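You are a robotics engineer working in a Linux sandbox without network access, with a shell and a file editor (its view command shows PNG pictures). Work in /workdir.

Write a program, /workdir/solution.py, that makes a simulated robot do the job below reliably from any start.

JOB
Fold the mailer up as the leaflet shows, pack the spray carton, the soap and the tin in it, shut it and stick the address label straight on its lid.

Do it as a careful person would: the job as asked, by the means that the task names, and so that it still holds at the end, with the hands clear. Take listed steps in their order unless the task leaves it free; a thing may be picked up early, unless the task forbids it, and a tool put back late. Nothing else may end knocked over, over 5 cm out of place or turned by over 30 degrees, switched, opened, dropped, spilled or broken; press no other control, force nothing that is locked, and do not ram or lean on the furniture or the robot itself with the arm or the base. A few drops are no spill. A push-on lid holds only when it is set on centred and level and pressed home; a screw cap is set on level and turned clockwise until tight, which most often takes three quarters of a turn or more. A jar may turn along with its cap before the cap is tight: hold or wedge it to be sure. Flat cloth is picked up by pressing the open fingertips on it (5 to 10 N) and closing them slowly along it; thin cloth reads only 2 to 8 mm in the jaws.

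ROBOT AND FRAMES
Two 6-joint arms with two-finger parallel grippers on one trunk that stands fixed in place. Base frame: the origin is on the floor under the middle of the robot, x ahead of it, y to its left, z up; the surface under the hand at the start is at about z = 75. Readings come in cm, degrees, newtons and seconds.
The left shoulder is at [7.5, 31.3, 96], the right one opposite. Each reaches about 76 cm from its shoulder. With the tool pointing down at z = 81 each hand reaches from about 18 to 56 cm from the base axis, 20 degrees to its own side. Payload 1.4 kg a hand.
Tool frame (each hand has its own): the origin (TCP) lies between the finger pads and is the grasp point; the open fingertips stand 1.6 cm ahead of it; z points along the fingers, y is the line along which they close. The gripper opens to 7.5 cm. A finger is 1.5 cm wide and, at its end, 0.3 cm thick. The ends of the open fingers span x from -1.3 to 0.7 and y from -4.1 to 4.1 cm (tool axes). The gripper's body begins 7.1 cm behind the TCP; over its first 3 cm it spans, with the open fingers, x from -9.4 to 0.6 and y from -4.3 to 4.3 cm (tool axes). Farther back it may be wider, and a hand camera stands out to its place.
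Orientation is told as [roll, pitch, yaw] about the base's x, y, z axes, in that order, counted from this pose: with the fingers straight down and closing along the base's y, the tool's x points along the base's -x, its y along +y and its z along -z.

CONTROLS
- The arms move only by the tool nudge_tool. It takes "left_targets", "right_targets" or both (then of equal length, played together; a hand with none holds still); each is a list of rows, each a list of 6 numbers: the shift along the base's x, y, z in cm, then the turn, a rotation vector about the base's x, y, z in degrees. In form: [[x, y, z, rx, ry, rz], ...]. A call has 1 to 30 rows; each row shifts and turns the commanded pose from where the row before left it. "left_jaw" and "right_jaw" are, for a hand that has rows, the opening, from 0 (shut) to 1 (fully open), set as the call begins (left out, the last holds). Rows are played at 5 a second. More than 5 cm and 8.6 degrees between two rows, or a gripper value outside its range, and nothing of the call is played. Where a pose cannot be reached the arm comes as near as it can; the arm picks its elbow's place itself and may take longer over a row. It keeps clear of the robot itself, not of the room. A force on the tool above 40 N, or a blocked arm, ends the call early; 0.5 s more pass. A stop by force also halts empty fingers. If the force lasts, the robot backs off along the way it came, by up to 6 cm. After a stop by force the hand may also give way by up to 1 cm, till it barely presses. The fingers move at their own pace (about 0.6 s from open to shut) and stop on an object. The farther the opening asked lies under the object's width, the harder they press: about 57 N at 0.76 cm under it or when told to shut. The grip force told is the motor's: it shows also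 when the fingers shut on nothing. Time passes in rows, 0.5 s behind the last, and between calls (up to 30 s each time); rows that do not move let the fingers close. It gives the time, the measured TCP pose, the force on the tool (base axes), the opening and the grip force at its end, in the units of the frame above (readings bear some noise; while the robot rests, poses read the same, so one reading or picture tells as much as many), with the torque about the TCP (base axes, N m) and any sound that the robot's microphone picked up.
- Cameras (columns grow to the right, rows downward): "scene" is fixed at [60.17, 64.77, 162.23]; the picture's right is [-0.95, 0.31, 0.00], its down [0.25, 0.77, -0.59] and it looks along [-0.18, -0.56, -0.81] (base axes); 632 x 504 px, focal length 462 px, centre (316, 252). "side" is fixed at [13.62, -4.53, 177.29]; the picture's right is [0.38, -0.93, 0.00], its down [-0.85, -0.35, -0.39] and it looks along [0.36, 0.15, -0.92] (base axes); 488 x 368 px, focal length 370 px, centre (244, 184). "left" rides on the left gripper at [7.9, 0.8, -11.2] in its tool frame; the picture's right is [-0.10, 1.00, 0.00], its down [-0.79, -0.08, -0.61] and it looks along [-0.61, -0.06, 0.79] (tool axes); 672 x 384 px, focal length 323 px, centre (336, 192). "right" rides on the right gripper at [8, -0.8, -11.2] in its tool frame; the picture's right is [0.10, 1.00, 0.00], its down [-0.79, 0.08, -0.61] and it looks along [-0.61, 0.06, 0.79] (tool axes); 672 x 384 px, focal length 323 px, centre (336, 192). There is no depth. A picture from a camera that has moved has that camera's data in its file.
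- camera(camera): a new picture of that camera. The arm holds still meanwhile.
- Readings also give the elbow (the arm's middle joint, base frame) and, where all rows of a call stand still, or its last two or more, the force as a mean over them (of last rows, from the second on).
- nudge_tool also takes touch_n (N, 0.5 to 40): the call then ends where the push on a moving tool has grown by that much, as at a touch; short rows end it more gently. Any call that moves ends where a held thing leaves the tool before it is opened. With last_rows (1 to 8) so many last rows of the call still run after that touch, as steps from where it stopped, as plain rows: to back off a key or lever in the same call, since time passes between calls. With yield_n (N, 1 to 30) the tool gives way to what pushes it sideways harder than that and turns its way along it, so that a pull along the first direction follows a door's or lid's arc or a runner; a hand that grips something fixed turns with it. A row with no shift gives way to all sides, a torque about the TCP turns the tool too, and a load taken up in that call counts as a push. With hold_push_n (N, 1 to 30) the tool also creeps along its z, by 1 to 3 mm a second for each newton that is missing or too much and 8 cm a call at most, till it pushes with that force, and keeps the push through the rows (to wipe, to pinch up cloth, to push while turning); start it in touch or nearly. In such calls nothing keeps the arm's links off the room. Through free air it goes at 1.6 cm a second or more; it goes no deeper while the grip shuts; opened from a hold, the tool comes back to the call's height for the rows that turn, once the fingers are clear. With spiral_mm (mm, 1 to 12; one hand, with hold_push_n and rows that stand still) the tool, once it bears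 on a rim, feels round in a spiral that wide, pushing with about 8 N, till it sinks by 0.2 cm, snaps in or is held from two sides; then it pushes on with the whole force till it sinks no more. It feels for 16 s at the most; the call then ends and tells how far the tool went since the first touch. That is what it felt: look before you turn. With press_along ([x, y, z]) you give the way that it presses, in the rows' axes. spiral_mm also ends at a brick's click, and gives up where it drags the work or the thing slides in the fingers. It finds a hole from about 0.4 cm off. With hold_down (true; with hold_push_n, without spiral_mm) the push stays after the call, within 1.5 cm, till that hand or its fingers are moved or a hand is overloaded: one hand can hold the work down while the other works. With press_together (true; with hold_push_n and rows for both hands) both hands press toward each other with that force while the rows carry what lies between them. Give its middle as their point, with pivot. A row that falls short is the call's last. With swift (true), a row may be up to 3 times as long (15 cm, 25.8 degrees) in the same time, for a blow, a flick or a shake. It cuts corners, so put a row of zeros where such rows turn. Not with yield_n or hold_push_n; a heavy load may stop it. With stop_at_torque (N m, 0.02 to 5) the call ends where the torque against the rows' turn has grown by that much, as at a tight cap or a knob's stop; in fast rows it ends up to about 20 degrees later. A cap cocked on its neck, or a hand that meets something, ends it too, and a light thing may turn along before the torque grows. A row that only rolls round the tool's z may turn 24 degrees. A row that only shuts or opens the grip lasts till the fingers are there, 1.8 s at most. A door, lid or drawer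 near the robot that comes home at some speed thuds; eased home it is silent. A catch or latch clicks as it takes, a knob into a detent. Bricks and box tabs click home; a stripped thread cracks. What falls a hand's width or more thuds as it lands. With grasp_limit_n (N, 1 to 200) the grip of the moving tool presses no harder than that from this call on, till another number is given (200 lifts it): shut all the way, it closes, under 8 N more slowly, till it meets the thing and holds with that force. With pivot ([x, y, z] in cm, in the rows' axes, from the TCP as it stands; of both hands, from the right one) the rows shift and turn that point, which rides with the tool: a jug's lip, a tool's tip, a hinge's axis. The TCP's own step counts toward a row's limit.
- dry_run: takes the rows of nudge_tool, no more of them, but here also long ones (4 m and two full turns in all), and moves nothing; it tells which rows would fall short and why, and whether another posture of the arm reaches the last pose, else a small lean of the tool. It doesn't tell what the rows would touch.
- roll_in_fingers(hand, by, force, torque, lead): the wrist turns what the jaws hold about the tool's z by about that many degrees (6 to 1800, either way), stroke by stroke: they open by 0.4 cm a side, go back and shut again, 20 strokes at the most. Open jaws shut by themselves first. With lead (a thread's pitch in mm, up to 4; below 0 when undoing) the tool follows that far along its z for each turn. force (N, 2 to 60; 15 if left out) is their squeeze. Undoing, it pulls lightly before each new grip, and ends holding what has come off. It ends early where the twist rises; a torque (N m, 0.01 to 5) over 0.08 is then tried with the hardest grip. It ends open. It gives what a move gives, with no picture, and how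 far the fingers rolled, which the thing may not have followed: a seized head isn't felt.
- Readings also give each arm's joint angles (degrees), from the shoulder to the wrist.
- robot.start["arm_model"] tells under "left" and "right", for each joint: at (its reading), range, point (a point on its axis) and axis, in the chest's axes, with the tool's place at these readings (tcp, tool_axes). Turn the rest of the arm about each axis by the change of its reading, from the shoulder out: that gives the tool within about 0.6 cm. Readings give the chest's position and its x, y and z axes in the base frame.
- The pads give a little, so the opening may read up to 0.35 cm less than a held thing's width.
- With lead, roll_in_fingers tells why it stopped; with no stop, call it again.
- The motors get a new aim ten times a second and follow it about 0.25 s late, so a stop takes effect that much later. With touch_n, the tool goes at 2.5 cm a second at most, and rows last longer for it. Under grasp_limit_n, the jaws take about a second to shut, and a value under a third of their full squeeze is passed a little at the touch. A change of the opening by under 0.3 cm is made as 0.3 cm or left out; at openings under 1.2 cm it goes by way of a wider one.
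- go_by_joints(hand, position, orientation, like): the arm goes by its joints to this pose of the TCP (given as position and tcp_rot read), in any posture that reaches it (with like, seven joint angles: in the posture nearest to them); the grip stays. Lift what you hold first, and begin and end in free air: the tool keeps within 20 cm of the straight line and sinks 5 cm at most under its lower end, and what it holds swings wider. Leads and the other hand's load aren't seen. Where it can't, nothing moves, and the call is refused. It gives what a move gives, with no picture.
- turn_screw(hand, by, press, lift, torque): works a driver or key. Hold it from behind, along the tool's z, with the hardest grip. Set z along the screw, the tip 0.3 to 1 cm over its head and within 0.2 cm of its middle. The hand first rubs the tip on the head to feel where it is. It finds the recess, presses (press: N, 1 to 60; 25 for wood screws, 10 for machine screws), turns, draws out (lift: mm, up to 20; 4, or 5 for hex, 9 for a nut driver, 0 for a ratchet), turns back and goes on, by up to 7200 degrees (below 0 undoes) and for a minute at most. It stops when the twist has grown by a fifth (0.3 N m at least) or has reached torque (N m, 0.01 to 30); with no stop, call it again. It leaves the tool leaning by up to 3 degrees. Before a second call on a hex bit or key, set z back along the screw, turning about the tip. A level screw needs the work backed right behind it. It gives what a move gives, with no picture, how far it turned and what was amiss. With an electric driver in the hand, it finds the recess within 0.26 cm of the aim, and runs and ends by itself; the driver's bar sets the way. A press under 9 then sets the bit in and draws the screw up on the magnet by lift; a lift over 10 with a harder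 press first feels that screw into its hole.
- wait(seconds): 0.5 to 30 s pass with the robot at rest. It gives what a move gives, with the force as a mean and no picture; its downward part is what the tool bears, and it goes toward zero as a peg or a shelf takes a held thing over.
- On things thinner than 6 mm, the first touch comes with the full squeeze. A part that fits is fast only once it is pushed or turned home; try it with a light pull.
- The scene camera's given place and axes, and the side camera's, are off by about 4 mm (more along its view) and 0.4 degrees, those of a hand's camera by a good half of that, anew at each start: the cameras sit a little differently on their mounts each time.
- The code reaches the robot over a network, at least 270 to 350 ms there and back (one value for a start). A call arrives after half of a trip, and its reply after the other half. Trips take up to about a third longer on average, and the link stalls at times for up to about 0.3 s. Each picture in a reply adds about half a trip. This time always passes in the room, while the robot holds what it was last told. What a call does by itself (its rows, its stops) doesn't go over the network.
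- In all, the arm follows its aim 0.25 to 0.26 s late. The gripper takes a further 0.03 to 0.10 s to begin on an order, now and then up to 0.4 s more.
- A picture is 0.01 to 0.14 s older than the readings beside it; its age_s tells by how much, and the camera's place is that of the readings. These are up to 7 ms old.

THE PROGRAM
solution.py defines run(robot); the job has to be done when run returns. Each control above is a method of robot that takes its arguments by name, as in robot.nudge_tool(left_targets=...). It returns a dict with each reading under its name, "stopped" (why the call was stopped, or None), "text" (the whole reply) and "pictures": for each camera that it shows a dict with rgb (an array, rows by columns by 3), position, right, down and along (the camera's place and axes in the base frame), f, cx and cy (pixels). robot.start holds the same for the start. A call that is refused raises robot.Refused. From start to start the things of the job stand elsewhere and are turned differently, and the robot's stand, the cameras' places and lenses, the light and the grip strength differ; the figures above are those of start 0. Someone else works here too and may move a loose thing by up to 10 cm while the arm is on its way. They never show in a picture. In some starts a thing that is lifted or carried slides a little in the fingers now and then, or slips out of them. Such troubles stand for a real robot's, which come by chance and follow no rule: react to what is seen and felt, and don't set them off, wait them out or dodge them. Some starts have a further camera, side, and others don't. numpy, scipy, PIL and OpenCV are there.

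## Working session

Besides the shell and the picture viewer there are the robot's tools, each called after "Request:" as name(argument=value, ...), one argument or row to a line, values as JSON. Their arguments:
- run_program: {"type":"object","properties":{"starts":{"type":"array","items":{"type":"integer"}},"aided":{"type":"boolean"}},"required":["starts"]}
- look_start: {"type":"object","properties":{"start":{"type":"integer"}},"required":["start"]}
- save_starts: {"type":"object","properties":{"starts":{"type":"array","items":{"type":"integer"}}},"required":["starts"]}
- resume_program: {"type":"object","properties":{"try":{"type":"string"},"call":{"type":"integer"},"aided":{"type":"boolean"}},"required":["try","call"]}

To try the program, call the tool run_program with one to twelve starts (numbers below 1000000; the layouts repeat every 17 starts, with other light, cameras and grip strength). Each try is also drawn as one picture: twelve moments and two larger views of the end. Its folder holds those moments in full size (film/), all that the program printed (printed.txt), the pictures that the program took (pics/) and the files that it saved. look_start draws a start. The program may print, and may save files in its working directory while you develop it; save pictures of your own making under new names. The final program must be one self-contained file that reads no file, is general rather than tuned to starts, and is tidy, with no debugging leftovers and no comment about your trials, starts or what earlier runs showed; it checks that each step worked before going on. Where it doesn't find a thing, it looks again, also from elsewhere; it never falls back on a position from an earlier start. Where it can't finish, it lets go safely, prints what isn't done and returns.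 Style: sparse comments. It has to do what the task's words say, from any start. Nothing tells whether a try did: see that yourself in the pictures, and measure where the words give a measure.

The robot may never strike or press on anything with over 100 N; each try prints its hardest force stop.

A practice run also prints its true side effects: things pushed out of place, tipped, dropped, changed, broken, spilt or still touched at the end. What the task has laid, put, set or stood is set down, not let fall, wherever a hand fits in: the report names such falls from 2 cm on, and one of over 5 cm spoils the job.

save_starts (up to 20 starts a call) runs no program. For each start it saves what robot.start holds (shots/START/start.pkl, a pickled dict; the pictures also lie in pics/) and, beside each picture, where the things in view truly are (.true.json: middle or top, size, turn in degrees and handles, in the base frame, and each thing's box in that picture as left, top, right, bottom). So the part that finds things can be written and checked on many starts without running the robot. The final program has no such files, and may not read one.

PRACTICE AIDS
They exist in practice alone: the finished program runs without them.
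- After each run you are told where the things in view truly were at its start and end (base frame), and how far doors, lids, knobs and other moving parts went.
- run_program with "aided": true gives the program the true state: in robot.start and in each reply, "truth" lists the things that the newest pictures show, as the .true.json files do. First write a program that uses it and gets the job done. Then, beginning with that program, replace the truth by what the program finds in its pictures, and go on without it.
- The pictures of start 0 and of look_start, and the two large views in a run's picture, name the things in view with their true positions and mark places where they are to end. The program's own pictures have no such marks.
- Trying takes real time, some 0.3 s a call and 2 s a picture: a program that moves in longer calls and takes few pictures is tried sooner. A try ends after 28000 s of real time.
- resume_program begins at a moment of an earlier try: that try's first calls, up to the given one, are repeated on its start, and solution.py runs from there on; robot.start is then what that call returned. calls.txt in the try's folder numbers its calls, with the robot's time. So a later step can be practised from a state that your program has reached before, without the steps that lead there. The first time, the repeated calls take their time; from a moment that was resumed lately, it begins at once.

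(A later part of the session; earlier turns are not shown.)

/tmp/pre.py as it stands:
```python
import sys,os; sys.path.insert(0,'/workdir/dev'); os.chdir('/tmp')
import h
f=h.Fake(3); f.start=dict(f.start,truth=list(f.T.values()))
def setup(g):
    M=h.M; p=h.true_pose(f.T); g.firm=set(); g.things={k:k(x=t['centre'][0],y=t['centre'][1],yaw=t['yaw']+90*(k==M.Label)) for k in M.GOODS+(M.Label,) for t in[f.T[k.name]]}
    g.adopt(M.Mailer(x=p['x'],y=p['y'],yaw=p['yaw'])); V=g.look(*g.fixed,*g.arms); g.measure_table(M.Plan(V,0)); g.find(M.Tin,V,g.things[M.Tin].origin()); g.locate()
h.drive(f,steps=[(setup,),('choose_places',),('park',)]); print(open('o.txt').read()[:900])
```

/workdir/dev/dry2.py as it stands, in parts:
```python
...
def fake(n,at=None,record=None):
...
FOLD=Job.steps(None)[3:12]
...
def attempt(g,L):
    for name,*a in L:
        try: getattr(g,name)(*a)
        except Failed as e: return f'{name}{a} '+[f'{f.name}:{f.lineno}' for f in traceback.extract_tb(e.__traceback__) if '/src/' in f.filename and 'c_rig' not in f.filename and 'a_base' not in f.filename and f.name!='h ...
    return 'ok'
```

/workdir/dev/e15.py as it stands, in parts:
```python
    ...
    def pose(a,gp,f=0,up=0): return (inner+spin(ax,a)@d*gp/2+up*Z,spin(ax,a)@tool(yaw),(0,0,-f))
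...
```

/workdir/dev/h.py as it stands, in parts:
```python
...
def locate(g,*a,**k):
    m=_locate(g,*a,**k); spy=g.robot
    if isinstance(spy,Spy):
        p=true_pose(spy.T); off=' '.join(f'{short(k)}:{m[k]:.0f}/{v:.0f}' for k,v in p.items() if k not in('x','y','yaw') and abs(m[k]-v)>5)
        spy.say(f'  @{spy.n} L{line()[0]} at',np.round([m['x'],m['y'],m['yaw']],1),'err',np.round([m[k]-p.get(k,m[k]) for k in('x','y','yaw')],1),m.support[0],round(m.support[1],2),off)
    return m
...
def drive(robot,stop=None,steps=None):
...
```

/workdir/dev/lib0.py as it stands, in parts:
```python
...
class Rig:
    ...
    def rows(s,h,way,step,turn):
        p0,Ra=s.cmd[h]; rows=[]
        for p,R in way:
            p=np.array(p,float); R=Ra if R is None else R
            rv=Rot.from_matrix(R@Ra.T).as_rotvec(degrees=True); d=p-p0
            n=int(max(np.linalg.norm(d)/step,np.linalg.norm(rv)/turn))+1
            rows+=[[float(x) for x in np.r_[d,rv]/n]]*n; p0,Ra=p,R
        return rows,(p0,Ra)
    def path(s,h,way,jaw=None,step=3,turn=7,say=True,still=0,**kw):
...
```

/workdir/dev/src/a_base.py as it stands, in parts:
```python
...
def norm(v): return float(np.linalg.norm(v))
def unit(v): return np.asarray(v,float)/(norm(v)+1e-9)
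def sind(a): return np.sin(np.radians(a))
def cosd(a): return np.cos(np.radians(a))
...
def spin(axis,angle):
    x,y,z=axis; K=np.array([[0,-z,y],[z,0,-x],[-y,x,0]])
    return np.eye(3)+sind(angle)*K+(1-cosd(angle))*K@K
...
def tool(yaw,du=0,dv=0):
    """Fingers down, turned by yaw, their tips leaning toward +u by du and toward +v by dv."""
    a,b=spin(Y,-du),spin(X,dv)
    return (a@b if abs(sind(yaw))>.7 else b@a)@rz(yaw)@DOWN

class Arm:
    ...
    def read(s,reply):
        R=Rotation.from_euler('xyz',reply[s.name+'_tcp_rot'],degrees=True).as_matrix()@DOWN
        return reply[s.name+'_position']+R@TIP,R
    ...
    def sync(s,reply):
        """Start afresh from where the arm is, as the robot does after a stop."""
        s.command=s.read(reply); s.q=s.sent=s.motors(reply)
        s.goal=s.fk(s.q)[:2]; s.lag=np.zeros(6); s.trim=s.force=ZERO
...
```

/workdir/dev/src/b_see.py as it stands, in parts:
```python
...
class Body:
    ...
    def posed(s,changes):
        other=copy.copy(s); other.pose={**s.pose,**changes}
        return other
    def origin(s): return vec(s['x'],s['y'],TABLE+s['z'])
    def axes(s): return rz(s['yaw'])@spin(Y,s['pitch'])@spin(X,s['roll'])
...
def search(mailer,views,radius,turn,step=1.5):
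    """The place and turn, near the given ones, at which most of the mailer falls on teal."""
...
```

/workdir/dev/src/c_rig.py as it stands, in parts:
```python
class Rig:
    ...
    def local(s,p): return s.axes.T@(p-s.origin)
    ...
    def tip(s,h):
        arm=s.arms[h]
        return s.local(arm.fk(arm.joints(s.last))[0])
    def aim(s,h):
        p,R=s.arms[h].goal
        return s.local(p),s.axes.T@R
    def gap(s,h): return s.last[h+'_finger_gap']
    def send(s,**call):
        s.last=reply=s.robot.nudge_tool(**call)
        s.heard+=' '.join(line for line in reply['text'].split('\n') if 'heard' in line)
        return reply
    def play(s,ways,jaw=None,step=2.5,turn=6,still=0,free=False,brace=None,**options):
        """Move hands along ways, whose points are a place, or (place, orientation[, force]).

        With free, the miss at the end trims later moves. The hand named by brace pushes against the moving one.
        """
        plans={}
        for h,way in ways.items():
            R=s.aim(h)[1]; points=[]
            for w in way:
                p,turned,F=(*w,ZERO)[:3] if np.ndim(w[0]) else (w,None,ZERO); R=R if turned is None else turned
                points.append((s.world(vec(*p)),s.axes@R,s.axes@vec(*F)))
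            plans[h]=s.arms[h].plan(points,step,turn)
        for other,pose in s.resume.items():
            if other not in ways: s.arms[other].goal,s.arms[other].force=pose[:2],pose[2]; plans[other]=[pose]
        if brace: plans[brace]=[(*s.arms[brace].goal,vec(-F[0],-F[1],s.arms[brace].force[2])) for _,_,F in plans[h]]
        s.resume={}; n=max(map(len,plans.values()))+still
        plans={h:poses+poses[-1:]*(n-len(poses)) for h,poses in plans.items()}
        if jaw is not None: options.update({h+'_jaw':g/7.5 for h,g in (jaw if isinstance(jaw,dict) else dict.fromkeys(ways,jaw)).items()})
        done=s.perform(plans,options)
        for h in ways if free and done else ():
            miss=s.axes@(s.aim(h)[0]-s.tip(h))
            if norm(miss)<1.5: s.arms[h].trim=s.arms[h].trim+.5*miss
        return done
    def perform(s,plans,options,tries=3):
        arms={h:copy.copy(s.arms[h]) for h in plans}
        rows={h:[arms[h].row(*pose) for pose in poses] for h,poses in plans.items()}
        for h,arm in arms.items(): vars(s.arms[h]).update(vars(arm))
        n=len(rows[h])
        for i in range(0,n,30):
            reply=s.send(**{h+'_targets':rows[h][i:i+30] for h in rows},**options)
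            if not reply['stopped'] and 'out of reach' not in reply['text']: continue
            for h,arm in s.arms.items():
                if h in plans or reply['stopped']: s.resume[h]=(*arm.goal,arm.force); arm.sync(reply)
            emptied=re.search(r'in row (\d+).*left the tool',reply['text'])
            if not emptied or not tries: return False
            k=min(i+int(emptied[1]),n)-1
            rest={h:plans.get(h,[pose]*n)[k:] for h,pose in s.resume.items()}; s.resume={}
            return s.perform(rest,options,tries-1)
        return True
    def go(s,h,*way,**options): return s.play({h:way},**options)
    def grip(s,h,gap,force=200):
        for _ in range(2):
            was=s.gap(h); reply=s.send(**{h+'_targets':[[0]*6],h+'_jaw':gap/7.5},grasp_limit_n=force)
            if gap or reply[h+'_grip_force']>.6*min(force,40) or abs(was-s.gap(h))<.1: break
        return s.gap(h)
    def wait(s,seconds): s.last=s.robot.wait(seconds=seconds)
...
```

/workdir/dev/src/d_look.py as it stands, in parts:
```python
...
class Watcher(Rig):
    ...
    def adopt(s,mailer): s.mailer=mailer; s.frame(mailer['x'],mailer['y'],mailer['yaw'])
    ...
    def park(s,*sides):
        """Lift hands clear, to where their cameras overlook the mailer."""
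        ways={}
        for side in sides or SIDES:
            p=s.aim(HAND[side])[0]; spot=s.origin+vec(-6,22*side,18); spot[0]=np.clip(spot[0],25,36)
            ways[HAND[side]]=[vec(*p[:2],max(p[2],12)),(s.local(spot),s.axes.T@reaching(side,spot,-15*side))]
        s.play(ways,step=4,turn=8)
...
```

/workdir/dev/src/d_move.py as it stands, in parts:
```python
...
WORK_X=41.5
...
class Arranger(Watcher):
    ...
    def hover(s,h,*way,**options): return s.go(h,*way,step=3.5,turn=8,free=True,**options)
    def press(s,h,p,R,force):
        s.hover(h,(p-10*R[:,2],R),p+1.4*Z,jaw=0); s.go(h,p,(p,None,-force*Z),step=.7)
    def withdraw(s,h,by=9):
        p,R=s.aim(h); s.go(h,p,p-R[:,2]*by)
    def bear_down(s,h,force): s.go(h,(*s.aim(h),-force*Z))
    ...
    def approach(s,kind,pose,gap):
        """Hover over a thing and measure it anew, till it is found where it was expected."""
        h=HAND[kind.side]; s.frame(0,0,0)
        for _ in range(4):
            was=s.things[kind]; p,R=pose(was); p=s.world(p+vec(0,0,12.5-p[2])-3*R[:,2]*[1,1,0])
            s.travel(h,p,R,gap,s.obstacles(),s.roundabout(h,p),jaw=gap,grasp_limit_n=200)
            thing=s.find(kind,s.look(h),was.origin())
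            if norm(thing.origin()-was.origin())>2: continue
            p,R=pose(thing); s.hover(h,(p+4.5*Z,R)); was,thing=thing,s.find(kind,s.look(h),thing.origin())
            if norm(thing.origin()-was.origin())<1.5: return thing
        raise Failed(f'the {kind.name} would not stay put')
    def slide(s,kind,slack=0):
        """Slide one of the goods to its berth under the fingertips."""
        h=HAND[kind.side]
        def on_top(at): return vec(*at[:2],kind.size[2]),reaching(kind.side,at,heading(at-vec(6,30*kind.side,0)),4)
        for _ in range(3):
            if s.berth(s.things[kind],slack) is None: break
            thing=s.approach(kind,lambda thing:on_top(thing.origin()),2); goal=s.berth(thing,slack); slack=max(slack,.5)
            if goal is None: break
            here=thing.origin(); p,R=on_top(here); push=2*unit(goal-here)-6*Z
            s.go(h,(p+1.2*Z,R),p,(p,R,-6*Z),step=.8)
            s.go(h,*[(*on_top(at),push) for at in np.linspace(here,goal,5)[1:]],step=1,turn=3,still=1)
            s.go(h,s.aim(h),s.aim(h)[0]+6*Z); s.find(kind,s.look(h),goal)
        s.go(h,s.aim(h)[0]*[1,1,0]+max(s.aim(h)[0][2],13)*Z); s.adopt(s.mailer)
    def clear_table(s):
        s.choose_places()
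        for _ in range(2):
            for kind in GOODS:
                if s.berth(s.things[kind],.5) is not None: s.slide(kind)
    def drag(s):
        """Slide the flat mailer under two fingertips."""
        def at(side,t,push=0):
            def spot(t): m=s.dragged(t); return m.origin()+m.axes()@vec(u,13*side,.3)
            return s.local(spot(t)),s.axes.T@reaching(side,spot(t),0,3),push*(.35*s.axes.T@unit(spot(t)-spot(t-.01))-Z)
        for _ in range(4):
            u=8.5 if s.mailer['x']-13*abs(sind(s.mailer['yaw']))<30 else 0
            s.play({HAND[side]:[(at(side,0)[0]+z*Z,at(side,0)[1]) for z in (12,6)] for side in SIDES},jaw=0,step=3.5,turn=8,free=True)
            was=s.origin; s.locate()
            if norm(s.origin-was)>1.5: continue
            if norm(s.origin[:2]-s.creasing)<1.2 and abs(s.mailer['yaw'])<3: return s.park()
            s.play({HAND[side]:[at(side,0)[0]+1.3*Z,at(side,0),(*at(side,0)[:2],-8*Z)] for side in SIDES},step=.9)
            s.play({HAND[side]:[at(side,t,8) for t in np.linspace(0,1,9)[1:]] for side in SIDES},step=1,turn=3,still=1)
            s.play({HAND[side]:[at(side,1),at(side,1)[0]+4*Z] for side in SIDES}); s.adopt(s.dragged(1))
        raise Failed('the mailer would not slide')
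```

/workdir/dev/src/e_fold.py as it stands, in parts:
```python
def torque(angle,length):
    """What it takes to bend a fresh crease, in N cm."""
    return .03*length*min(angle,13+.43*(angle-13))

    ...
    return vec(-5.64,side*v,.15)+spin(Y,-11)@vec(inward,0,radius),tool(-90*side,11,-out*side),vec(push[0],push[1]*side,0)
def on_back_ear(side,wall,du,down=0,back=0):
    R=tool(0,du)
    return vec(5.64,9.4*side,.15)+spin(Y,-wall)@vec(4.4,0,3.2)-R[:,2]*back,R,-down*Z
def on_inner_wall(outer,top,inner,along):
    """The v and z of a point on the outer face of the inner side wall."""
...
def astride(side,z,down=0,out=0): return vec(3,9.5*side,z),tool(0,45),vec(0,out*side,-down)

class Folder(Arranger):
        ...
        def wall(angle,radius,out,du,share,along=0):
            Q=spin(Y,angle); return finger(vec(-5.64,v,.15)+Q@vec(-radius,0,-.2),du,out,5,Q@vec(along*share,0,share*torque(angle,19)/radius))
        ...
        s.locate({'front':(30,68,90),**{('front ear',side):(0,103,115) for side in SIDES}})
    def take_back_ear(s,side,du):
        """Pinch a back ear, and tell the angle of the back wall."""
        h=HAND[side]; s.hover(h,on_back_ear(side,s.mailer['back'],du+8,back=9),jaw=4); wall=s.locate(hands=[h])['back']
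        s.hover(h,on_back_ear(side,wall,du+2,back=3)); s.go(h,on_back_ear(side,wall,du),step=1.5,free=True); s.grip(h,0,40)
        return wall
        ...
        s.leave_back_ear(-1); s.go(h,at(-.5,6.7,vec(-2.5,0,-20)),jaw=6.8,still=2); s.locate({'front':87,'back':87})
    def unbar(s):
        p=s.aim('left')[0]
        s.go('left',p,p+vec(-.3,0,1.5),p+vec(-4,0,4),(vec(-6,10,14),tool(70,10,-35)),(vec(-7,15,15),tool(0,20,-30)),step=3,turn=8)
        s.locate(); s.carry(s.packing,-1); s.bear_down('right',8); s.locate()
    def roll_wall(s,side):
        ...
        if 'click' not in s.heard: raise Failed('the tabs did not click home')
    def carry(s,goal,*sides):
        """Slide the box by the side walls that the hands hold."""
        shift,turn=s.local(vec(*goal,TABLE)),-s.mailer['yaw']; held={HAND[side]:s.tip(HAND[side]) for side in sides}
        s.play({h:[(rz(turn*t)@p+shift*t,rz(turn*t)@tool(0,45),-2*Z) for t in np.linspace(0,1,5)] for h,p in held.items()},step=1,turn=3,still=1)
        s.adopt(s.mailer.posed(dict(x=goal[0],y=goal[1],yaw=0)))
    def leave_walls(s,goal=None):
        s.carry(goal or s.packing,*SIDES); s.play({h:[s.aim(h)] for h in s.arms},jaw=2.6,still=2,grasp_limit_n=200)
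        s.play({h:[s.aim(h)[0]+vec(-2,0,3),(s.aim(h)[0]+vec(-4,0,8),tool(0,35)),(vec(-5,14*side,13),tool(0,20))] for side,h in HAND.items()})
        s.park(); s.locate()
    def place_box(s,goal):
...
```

```bash
cd /workdir; cut -c1-200 runs/069_start3/o.txt | sed 's/  */ /g' | head -95; cut -c1-200 runs/063_start3/o.txt | sed 's/  */ /g' | head -12;  cut -c1-200 runs/060_start3/o.txt | sed 's/  */ /g' | head -12
```

```text
== shove [-1, 41.5] after call 104
#105 r [ 6.3 -9.2 4.2] e [-0.2 0.2 0.1] F [-7 -2 18] g 0.23 | @=(41.5, 6.1, 75.1, 7, 0) bwa=92 fwa=69 lbea=86 lfea=103 li=-1 liwa=20 lwto=1 rbea=90 rfea=103 riwa=13 rlwi=1 rwto=6
== bars [-1] after call 105
#107 l [-2.7 4. 8. ] e [ 0.2 -0.1 0.3] F [1 0 2] g 5.63 | 
#108 l [-0.4 4. 6.2] e [ 0.3 0.5 -0.6] F [ 1 0 20] g 5.6 | fwa=92 lfea=100
#109 r [ 2.7 -9.1 4.2] e [0.2 0.1 0.6] F [-5 -1 3] g 0.23 | 
#110 grip r 3.02 0.1 
#111 r [ 0.7 -16.1 13.2] e [-0.1 -0.3 -0. ] F [-5 0 -1] g 3.02 | 
 pic left 
#113 l [-0.5 4. 6.2] e [ 0.4 0.5 -0.6] F [ 5 1 20] g 6.79 | bwa=85 fwa=89 lbea=85 lfea=101 li=0
== roll [-1] after call 113
#115 r [ -0.5 -11.4 11.1] e [-0. -0.6 -0.4] F [-6 -4 1] g 0.0 | fwa=90 riwa=22 rowa=65 rwto=14
#116 r [ -0.5 -12.8 9.6] e [0.3 0. 0.1] F [0 1 3] g 7.48 | riwa=19 rowa=84 rwto=12
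#117 r [-0.5 -8.3 6.6] e [ 0. -0. -0.1] F [-4 -2 3] g 7.48 | rbea=95 riwa=28 rowa=91 rwto=72
#118 r [-0.5 -7.8 5.2] e [ 0. 0.3 -0. ] F [-4 -4 3] g 5.8 | rfea=102 riwa=30 rwto=91
#119 r [-0.5 -7.9 4.3] e [-0. 0.7 0.1] F [-5 -3 2] g 4.58 | rbea=89 rfea=92 riwa=38 rowa=89 rwto=96
#120 r [ 3. -8.2 3.6] e [-0.6 0.8 -0.3] F [-1 1 3] g 3.8 | @=(41.6, 6.1, 75.1, 8, 0) lbea=86 rbea=90 rfea=90 riwa=55
#121 r [ 3. -9.5 3.2] e [-0.2 1.3 0.2] F [-1 3 0] g 2.35 | fwa=89 lbea=87 riwa=69 rwto=94
#122 grip r 2.35 10.5 riwa=70
#123 r [ 3. -9.5 1.8] e [-0.3 1.3 1.2] F [-7 0 15] g 2.35 | rwto=93
 [89.2, 93.1, 70.4] [7.17 0.34] 89.3 85.2 10.5
#124 grip r 0.87 41.3 @=(41.7, 6.2, 75.1, 8, 0) lbea=88 lfea=102 riwa=110 rowa=90 rwto=70
 [90.0, 69.8, 110.3] [9.2 0.28] 89.4 85.2 41.3
 !! 125 ['stopped in row 11 (right hand): the arm was blocked; the commanded pose is now the measured one']
#125 r [ 3. -8.8 3. ] e [-0. -0. -0.] F [-3 0 6] g 0.84 | @=(41.7, 6.2, 75.2, 8, 0) riwa=108 rwto=72
 !! 126 ["right hand out of reach, approached as far as the arm can: row 1 (row 1: the arm can't take that pose from this posture; short by 0.0 cm and 3.0 degre"]
#126 grip r 1.25 0.0 @=(41.7, 6.2, 75.1, 8, 0) bwa=83 fwa=88 riwa=104 rwto=76
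 [89.7, 75.7, 103.6] [9.09 0.22] 88.4 83.4 0.0
 !! 127 ['heard: click, click']
#127 r [ 3. -9.5 1.8] e [0. 0.8 0.8] F [-9 -1 19] g 1.25 | @=(41.7, 6.2, 75.1, 9, 0) rbea=91 riwa=95 rwto=84
 [90.1, 84.1, 95.4] [9.09 0.12] 87.6 83.4 0.4
#128 grip r 0.87 41.0 @=(41.9, 6.3, 75.1, 8, 0) bwa=84 lbea=89 rbea=90 riwa=94 rwto=87
 [89.8, 87.0, 93.5] [9.21 0.09] 87.6 84.4 41.0
 !! 129 ['stopped in row 9 (right hand): the force on the tool passed its limit at 40 N (the readings are from after the stop); the commanded pose is now the me']
#129 r [ 3.2 -8.7 2.8] e [-0. -0. -0.] F [-1 1 10] g 0.87 | @=(41.9, 6.3, 75.2, 8, 0) bwa=86 riwa=92 rwto=88
#130 grip r 1.28 0.0 @=(41.9, 6.2, 75.1, 9, 0) lfea=101 rwto=87
 [89.6, 87.4, 92.0] [9.08 0.09] 87.7 86.2 0.0
#131 grip r 0.87 41.0 @=(41.8, 6.3, 75.2, 9, 0) rwto=88
#132 grip r 1.28 0.1 @=(41.8, 6.2, 75.2, 9, 0) rwto=87
 [89.6, 87.2, 92.2] [9.08 0.09] 87.7 86.3 0.1
#133 r [ 3. -9.5 2.2] e [-0.1 0.6 -0.1] F [-8 -1 19] g 1.28 | @=(41.8, 6.2, 75.1, 9, 0) riwa=89 rwto=91
#134 grip r 0.9 35.4 @=(42.1, 6.2, 75.1, 7, 0)
== unbar [-1] after call 134
== roll [1] after call 135
#137 l [-0.5 11.4 11.1] e [ 0. 0.2 -0.3] F [-3 2 -1] g 0.0 | @=(42.2, 6.2, 75.1, 7, 0) liwa=40 lowa=63 lwto=11
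#138 l [-0.5 12.8 9.6] e [0.4 0. 0.1] F [0 0 2] g 7.51 | liwa=34 lowa=80 lwto=8
#139 l [-0.5 8.3 6.6] e [ 0.1 0.4 -0.5] F [-2 3 3] g 7.51 | lbea=93 liwa=54 lowa=90 lwto=36
#140 l [-0.5 7.8 5.2] e [ 0.1 -0. -0.3] F [-1 1 2] g 5.8 | liwa=61 lwto=50
#141 l [-0.5 7.9 4.3] e [ 0.1 0.1 -0.2] F [-3 2 3] g 4.61 | liwa=70 lwto=58
#142 l [3. 8.2 3.6] e [-0.9 0.3 -0.9] F [ 1 -2 1] g 3.83 | @=(42.3, 6.2, 75.1, 7, 0) lbea=90 lfea=91 liwa=88 lowa=88 lwto=59
#143 l [3. 9.5 3.2] e [-0.3 0.3 -0.4] F [ 2 -4 1] g 0.96 | lfea=90 liwa=118 lowa=90 lwto=61
#144 grip l 0.93 8.0 @=(42.3, 6.2, 75.2, 7, 0)
#145 l [3. 9.5 1.8] e [ 0.1 0.3 -0.1] F [-3 0 9] g 0.96 | @=(42.3, 6.2, 75.1, 7, 0) liwa=116 lwto=64
 [90.3, 63.9, 115.9] [9.19 0.35] 87.7 86.5 3.9
#146 grip l 0.84 57.1 liwa=115 lwto=65
 [90.1, 64.8, 115.1] [9.2 0.34] 87.7 86.5 57.1
#147 l [3. 9.5 1.8] e [-0.6 1.1 -0.9] F [-5 -5 36] g 0.84 | 
 !! 148 ['stopped in row 1 (left hand): the force on the tool passed its limit at 42 N (the readings are from after the stop); the commanded pose is now the mea']
#148 grip l 1.39 16.4 @=(42.4, 6.2, 75.2, 7, 0) liwa=102 lwto=72
 [89.5, 72.0, 101.7] [8.42 0.31] 87.7 86.5 16.4
 !! 149 ['stopped in row 1 (left hand): the held thing left the tool; the commanded pose is now the measured one']
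#149 l [3.3 9.7 1.8] e [-0. -0. -0.] F [ 0 -1 2] g 1.33 | @=(42.5, 6.3, 75.2, 7, 0) liwa=107 lwto=68
 [89.7, 68.2, 107.1] [8.63 0.33] 87.7 86.5 0.7
#150 grip l 0.87 41.4 liwa=110 lwto=70
 [90.0, 69.6, 110.4] [9.19 0.29] 87.7 86.5 41.4
#151 l [3. 9.5 1.8] e [-0.4 1.2 -0.8] F [ 0 -5 24] g 0.87 | 
#152 grip l 1.22 0.1 @=(42.4, 6.3, 75.2, 7, 0) liwa=109
 [89.8, 69.9, 108.7] [9.02 0.29] 87.7 86.5 0.1
#153 l [3. 9.5 1.8] e [ 0.2 0.3 -0.1] F [ 2 -1 2] g 1.28 | lwto=69
 [89.9, 69.4, 109.1] [9.01 0.29] 87.7 86.5 0.0
#154 grip l 0.87 40.5 @=(42.5, 6.3, 75.2, 7, 0) liwa=110 lwto=70 riwa=90
 [89.9, 70.0, 110.1] [9.2 0.28] 87.7 86.5 40.5
#155 l [3. 9.5 1.8] e [-0.5 1.2 -0.9] F [-1 -6 26] g 0.87 | @=(42.4, 6.3, 75.2, 7, 0)
#156 grip l 1.22 0.1 liwa=109
 [89.8, 70.0, 108.8] [9.04 0.29] 87.7 86.5 0.1
#157 l [3. 9.5 1.8] e [ 0.1 0.3 -0.2] F [-1 0 2] g 1.28 | 
 [89.9, 69.5, 109.2] [9.03 0.29] 87.7 86.5 0.0
#158 grip l 0.87 40.8 liwa=110
 [89.9, 69.9, 110.2] [9.2 0.28] 87.7 86.5 40.8
#159 l [3. 9.5 1.8] e [-0.6 1.2 -0.9] F [ 2 -7 25] g 0.87 | 
#160 grip l 1.22 0.0 @=(42.4, 6.4, 75.2, 7, 0) liwa=109
 [89.8, 70.0, 108.6] [9.02 0.29] 87.7 86.5 0.0
#161 grip l 0.9 40.5 liwa=110
 !! 162 ['heard: click, click']
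#162 grip l 1.22 0.0 liwa=92 lwto=88
 [89.5, 87.8, 91.6] [9.08 0.08] 87.7 86.5 0.0
#163 l [3. 9.5 2.2] e [-0.3 0.3 -0.9] F [0 1 3] g 1.28 | 
#164 grip l 0.9 29.3 
== off_wall [-1] after call 164
#166 grip r 3.48 0.0 @=(42.4, 6.4, 75.2, 8, 1) rwto=90
#167 r [ -4.2 -11.7 13.6] e [ 0. 0. -0.2] F [-4 -2 -2] g 3.48 | @=(42.4, 6.4, 75.3, 8, 1) bwa=89
== off_wall [1] after call 167
#169 grip l 3.48 0.1 @=(42.7, 6.3, 75.1, 7, 0) fwa=89 lwto=87
#170 l [-4. 12.5 13.2] e [ 0.1 0.1 -0.1] F [-4 1 -2] g 3.48 | 
== park [1, -1] after call 170
== test [] after call 123
 !! 124 ['heard: click, click']
#124 grip r 0.87 36.1 @=(38.1, 5.9, 75.1, 6, 0) bwa=85 fwa=88 lbea=86 lfea=102 liwa=20 lwto=1 rbea=90 rfea=90 riwa=98 rlwi=1 rowa=90 rwto=82
 [90.0, 82.3, 98.1] [9.21 0.14] 88.5 85.4 [ 1.76 -8.97 1.19] [0.0, 2.1, 26.6] [-0.23, 0.8, -0.07]
#125 grip r 0.87 36.3 bwa=86
 [89.9, 82.3, 98.0] [9.19 0.14] 88.5 85.5 [ 1.76 -8.97 1.19] [-1.6, 2.2, 26.5] [-0.2, 0.75, -0.08]
#126 grip r 1.36 0.0 riwa=96 rwto=85
 [89.6, 84.6, 95.7] [9.19 0.12] 88.5 85.5 [ 1.73 -8.82 1.14] [-2.6, 2.0, 25.7] [-0.53, 0.87, -0.48]
#127 grip r 0.93 6.8 riwa=91 rwto=90
 [89.6, 89.6, 90.8] [9.2 0.06] 88.5 85.6 [ 1.72 -9. 1.07] [-1.2, 3.4, 27.1] [-0.64, 0.94, -0.41]
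#128 grip r 0.93 6.7 
 [89.6, 89.6, 90.8] [9.2 0.06] 88.5 85.6 [ 1.73 -9. 1.07] [-2.0, 2.7, 26.4] [-0.57, 0.89, -0.38]
== test [] after call 141
#142 l [-0.6 4. 6.2] e [-0.2 0.5 -0.8] F [-4 -1 26] g 6.55 | @=(38.2, 5.9, 75.1, 6, 0) bwa=82 fwa=86 lbea=87 lfea=103 liwa=20 lwto=1 rbea=90 rfea=90 riwa=107 rlwi=1 rowa=90 rwto=72
 [89.9, 71.7, 107.4] [9.07 0.27] 86.0 82.4 0.1 [-3.6, -1.0, 26.4]
 !! 143 ['heard: click, click']
#143 r [ 3. -9.2 2.2] e [-0.8 0.6 -0.3] F [ 1 0 24] g 3.02 | bwa=83 lbea=88 riwa=99 rwto=80
 [90.0, 79.9, 99.4] [9.08 0.17] 85.7 82.7 0.3 [-2.2, -2.3, 25.8]
#144 grip l 6.15 0.0 fwa=88 rwto=81
 [90.1, 81.4, 98.9] [9.19 0.15] 87.8 83.1 0.0 [-0.8, -2.2, 25.2]
#145 grip l 5.77 0.1 bwa=84 fwa=90 lfea=102 riwa=95 rwto=85
 [90.2, 85.1, 95.2] [9.19 0.11] 89.5 83.6 0.1 [-0.8, -2.3, 25.7]
#146 grip l 5.31 0.2 fwa=91 riwa=91 rwto=89
 [90.2, 89.0, 91.4] [9.2 0.06] 91.1 83.9 0.4 [1.0, -1.1, 24.2]
```

```bash
cd /workdir/dev/src; python3 - <<'E'
import re
def sub(f,a,b):
    t=open(f).read(); assert t.count(a)==1,(f,a,t.count(a)); open(f,'w').write(t.replace(a,b))
sub('c_rig.py','''        s.heard+=' '.join(line for line in reply['text'].split('\\n') if 'heard' in line)
        return reply
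''','''        s.heard+=' '.join(line for line in reply['text'].split('\\n') if 'heard' in line)
        short='out of reach' in reply['text']
        for h,arm in s.arms.items():
            if reply['stopped'] or short and h+'_targets' in call:
                s.resume.setdefault(h,(*arm.goal,arm.force)); arm.sync(reply)
        return not (reply['stopped'] or short)
''')
sub('c_rig.py','''            if other not in ways: s.arms[other].goal,s.arms[other].force=pose[:2],pose[2]; plans[other]=[pose]
''','''            if other not in ways and norm(pose[0]-s.arms[other].goal[0])<2.5:
                s.arms[other].goal,s.arms[other].force=pose[:2],pose[2]; plans[other]=[pose]
''')
sub('c_rig.py','''            reply=s.send(**{h+'_targets':rows[h][i:i+30] for h in rows},**options)
            if not reply['stopped'] and 'out of reach' not in reply['text']: continue
            for h,arm in s.arms.items():
                if h in plans or reply['stopped']: s.resume[h]=(*arm.goal,arm.force); arm.sync(reply)
            emptied=re.search(r'in row (\\d+).*left the tool',reply['text'])
''','''            if s.send(**{h+'_targets':rows[h][i:i+30] for h in rows},**options): continue
            emptied=re.search(r'in row (\\d+).*left the tool',s.last['text'])
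''')
sub('c_rig.py','''        for _ in range(2):
            was=s.gap(h); reply=s.send(**{h+'_targets':[[0]*6],h+'_jaw':gap/7.5},grasp_limit_n=force)
            if gap or reply[h+'_grip_force']>.6*min(force,40) or abs(was-s.gap(h))<.1: break
''','''        for _ in range(3):
            was=s.gap(h); s.send(**{h+'_targets':[[0]*6],h+'_jaw':gap/7.5},grasp_limit_n=force)
            if abs(s.gap(h)-gap)<.4 if gap else s.last[h+'_grip_force']>.6*min(force,40): break
            if abs(was-s.gap(h))<.1: break
''')
sub('d_move.py','push=2*unit(goal-here)-6*Z','push=3*unit(goal-here)-6*Z')
sub('d_move.py','push*(.35*s.axes','push*(.55*s.axes')
sub('d_move.py','''        for _ in range(4):
            u=8.5''','''        for attempt in range(7):
            u=8.5''')
sub('d_move.py','''<1.2 and abs(s.mailer['yaw'])<3: return''','''<1.2+.2*attempt and abs(s.mailer['yaw'])<3+.5*attempt: return''')
sub('e_fold.py','''def on_back_ear(side,wall,du,down=0,back=0):
    R=tool(0,du)
    return vec(5.64,9.4*side,.15)+spin(Y,-wall)@vec(4.4,0,3.2)-R[:,2]*back,R,-down*Z
''','''def on_back_ear(side,wall,du,back=0):
    R=tool(0,du)
    return vec(5.64,9.4*side,.15)+spin(Y,-wall)@vec(4.4,0,3.2)-R[:,2]*back,R
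def raising_back(wall,share=1,down=0):
    """The right hand's pose and force as it turns the back wall up by its ear."""
    p,R=on_back_ear(-1,wall,np.interp(wall,[50,75,94],[16,29,47])); lever=(p-vec(5.64,0,.15))*[1,0,1]
    return p,R,share*torque(wall,19)*np.cross(lever,Y)/norm(lever)**2-down*Z
''')
t=open('e_fold.py').read()
a=t.index('    def take_back_ear'); b=t.index('    def unbar')
t=t[:a]+'''    def take_back_ear(s,side,du,force=40):
        """Pinch a back ear, and tell the angle of the back wall."""
        h=HAND[side]; s.hover(h,on_back_ear(side,s.mailer['back'],du+8,9),jaw=4); wall=s.locate(hands=[h])['back']
        s.hover(h,on_back_ear(side,wall,du+2,3)); s.go(h,on_back_ear(side,wall,du),step=1.5,free=True); s.grip(h,0,force)
        return wall
    def leave_back_ear(s,side):
        h=HAND[side]; s.go(h,s.aim(h),step=.7); s.grip(h,3.5); p,R=s.aim(h)
        s.go(h,p+vec(-2,0,5),(p+vec(-2,7*side,9),tool(0,20,-20*side)))
    def raise_back(s,goal):
        """Turn the back wall up by an ear, which pivots in a light pinch, and slide the mailer to a place meanwhile."""
        h,other='right','left'
        s.press(other,vec(-.5,4.5,.3),tool(-90,0,-30),18); wall=s.take_back_ear(-1,16,14)
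        s.go(h,*[raising_back(a) for a in np.linspace(wall,75,7)],step=.8,turn=5,still=1,brace=other)
        if norm(s.origin[:2]-goal)>1.2:
            s.bear_down(other,10); s.go(h,raising_back(75,.5,5),brace=other); s.carry(goal,*SIDES)
            s.mailer.pose.update(back=75,lid=0); s.bear_down(other,18); s.locate({'back':75})
        s.go(h,raising_back(80,1,2),raising_back(88,1,5),raising_back(96,.8,9),step=.6,turn=5,still=2,brace=other)
        s.mailer.pose.update(back=91,lid=0)
    def crease_back(s):
        h,other='right','left'; s.raise_back((WORK_X,s.creasing[1])); s.wait(12)
        s.go(h,raising_back(85,.7,2),raising_back(70,.3),raising_back(55,0),turn=5,brace=other)
        s.grip(h,3.5); s.withdraw(h,7); s.withdraw(other); s.park(); s.locate({'back':(0,52,90)})
    def bar_walls(s):
        """Hold front and back wall upright between the left hand's open fingers, which rest on the ears."""
        h,other='left','right'; R=tool(90,0,-45)
        def at(u,z,force=ZERO): return vec(u,4,z-.45),R,force
        s.raise_back(s.rolling); s.grip(other,0); s.go(other,raising_back(95,0,14),brace=h); s.withdraw(h,12)
        s.go(h,(vec(-7,15,15),tool(0,20,-30)),jaw=5.6,step=3,turn=8); a=s.locate({'back':92})['front']
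        u,z=-2.74+2.6*sind(a)-6.56*cosd(a),.15+6.56*sind(a)+2.6*cosd(a)
        s.hover(h,(vec(-5,10,14),tool(70,10,-35)),at(u,11),at(u,z+1.2))
        s.go(h,at(u,z+.1),at(u,z,vec(1,0,-4)),at(u+.8,z-.1,vec(3,0,-6)),at(-.3,6.7,vec(2,0,-10)),at(-.4,6.7,-22*Z),step=.4,still=1)
        s.leave_back_ear(-1); s.go(h,at(-.5,6.7,vec(-2.5,0,-20)),jaw=6.8,still=2); s.locate({'front':87,'back':87})
'''+t[b:]
a=t.index('    def carry'); b=t.index('    def leave_walls')
t=t[:a]+'''    def carry(s,goal,*sides):
        """Slide the mailer to a place with the hands that hold it."""
        shift,turn=s.local(vec(*goal,TABLE)),-s.mailer['yaw']; ways={}
        for h in map(HAND.get,sides):
            (p,R),force=s.aim(h),s.axes.T@s.arms[h].force; push=-.5*force[2]*unit(rz(turn)@p+shift-p)
            ways[h]=[(rz(turn*t)@p+shift*t,rz(turn*t)@R,force+push) for t in np.linspace(0,1,5)]
            ways[h]+=[ways[h][-1]]*2+[(*ways[h][-1][:2],force)]
        s.play(ways,step=.8,turn=3,still=1); s.adopt(s.mailer.posed(dict(x=goal[0],y=goal[1],yaw=0)))
'''+t[b:]
t=t.replace("s.locate(); s.carry(s.packing,-1); s.bear_down('right',8); s.locate()","s.locate(); s.go('right',astride(-1,s.tip('right')[2],2)); s.carry(s.packing,-1); s.bear_down('right',8); s.locate()")
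t=t.replace("s.carry(goal or s.packing,*SIDES); s.play","s.play({h:[(s.tip(h),tool(0,45),-2*Z)] for h in s.arms}); s.carry(goal or s.packing,*SIDES); s.play")
open('e_fold.py','w').write(t)
E
grep -n "on_back_ear" *.py | cut -c1-170
cd /workdir; cat > solution.py <<'E'
import sys; sys.path.insert(0,'/workdir/dev'); import h
def run(robot): h.drive(robot,stop='unbar')
E
python3 /tmp/pre.py 2>&1 | tail -3; cat > /tmp/t11.py <<'E'
import sys; sys.path.insert(0,'/workdir/dev')
from dry2 import *
for x,y,y1 in ((33,3,3),(35.5,3,10),(36.5,12,18),(34,8,18),(33,12,12)):
    g=fake(3,(x,y)); g.creasing=(x,y); g.rolling=(41.5,y1); g.packing=(41.5,min(y1,10))
    print(x,y,y1,attempt(g,FOLD))
E
python3 /tmp/t11.py
```

```text
e_fold.py:16:def on_back_ear(side,wall,du,back=0):
e_fold.py:21:    p,R=on_back_ear(-1,wall,np.interp(wall,[50,75,94],[16,29,47])); lever=(p-vec(5.64,0,.15))*[1,0,1]
e_fold.py:73:        def tipped(angle): return on_back_ear(1,back-angle,26-angle)
e_fold.py:104:        h=HAND[side]; s.hover(h,on_back_ear(side,s.mailer['back'],du+8,9),jaw=4); wall=s.locate(hands=[h])['back']
e_fold.py:105:        s.hover(h,on_back_ear(side,wall,du+2,3)); s.go(h,on_back_ear(side,wall,du),step=1.5,free=True); s.grip(h,0,force)
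#25 L60 r [-10.  -47.1  20. ] e [-0.1 -0.4 -0.1] F [0 0 0] g 7.51 | 
== EXC call 28 Failed('the tin was not found') ['<lambda>:102', 'setup:6', 'find:65', 'find:58'] |  @40.2,9.3,1

33 3 3 ok
35.5 3 10 ok
36.5 12 18 ok
34 8 18 ok
33 12 12 ok
```

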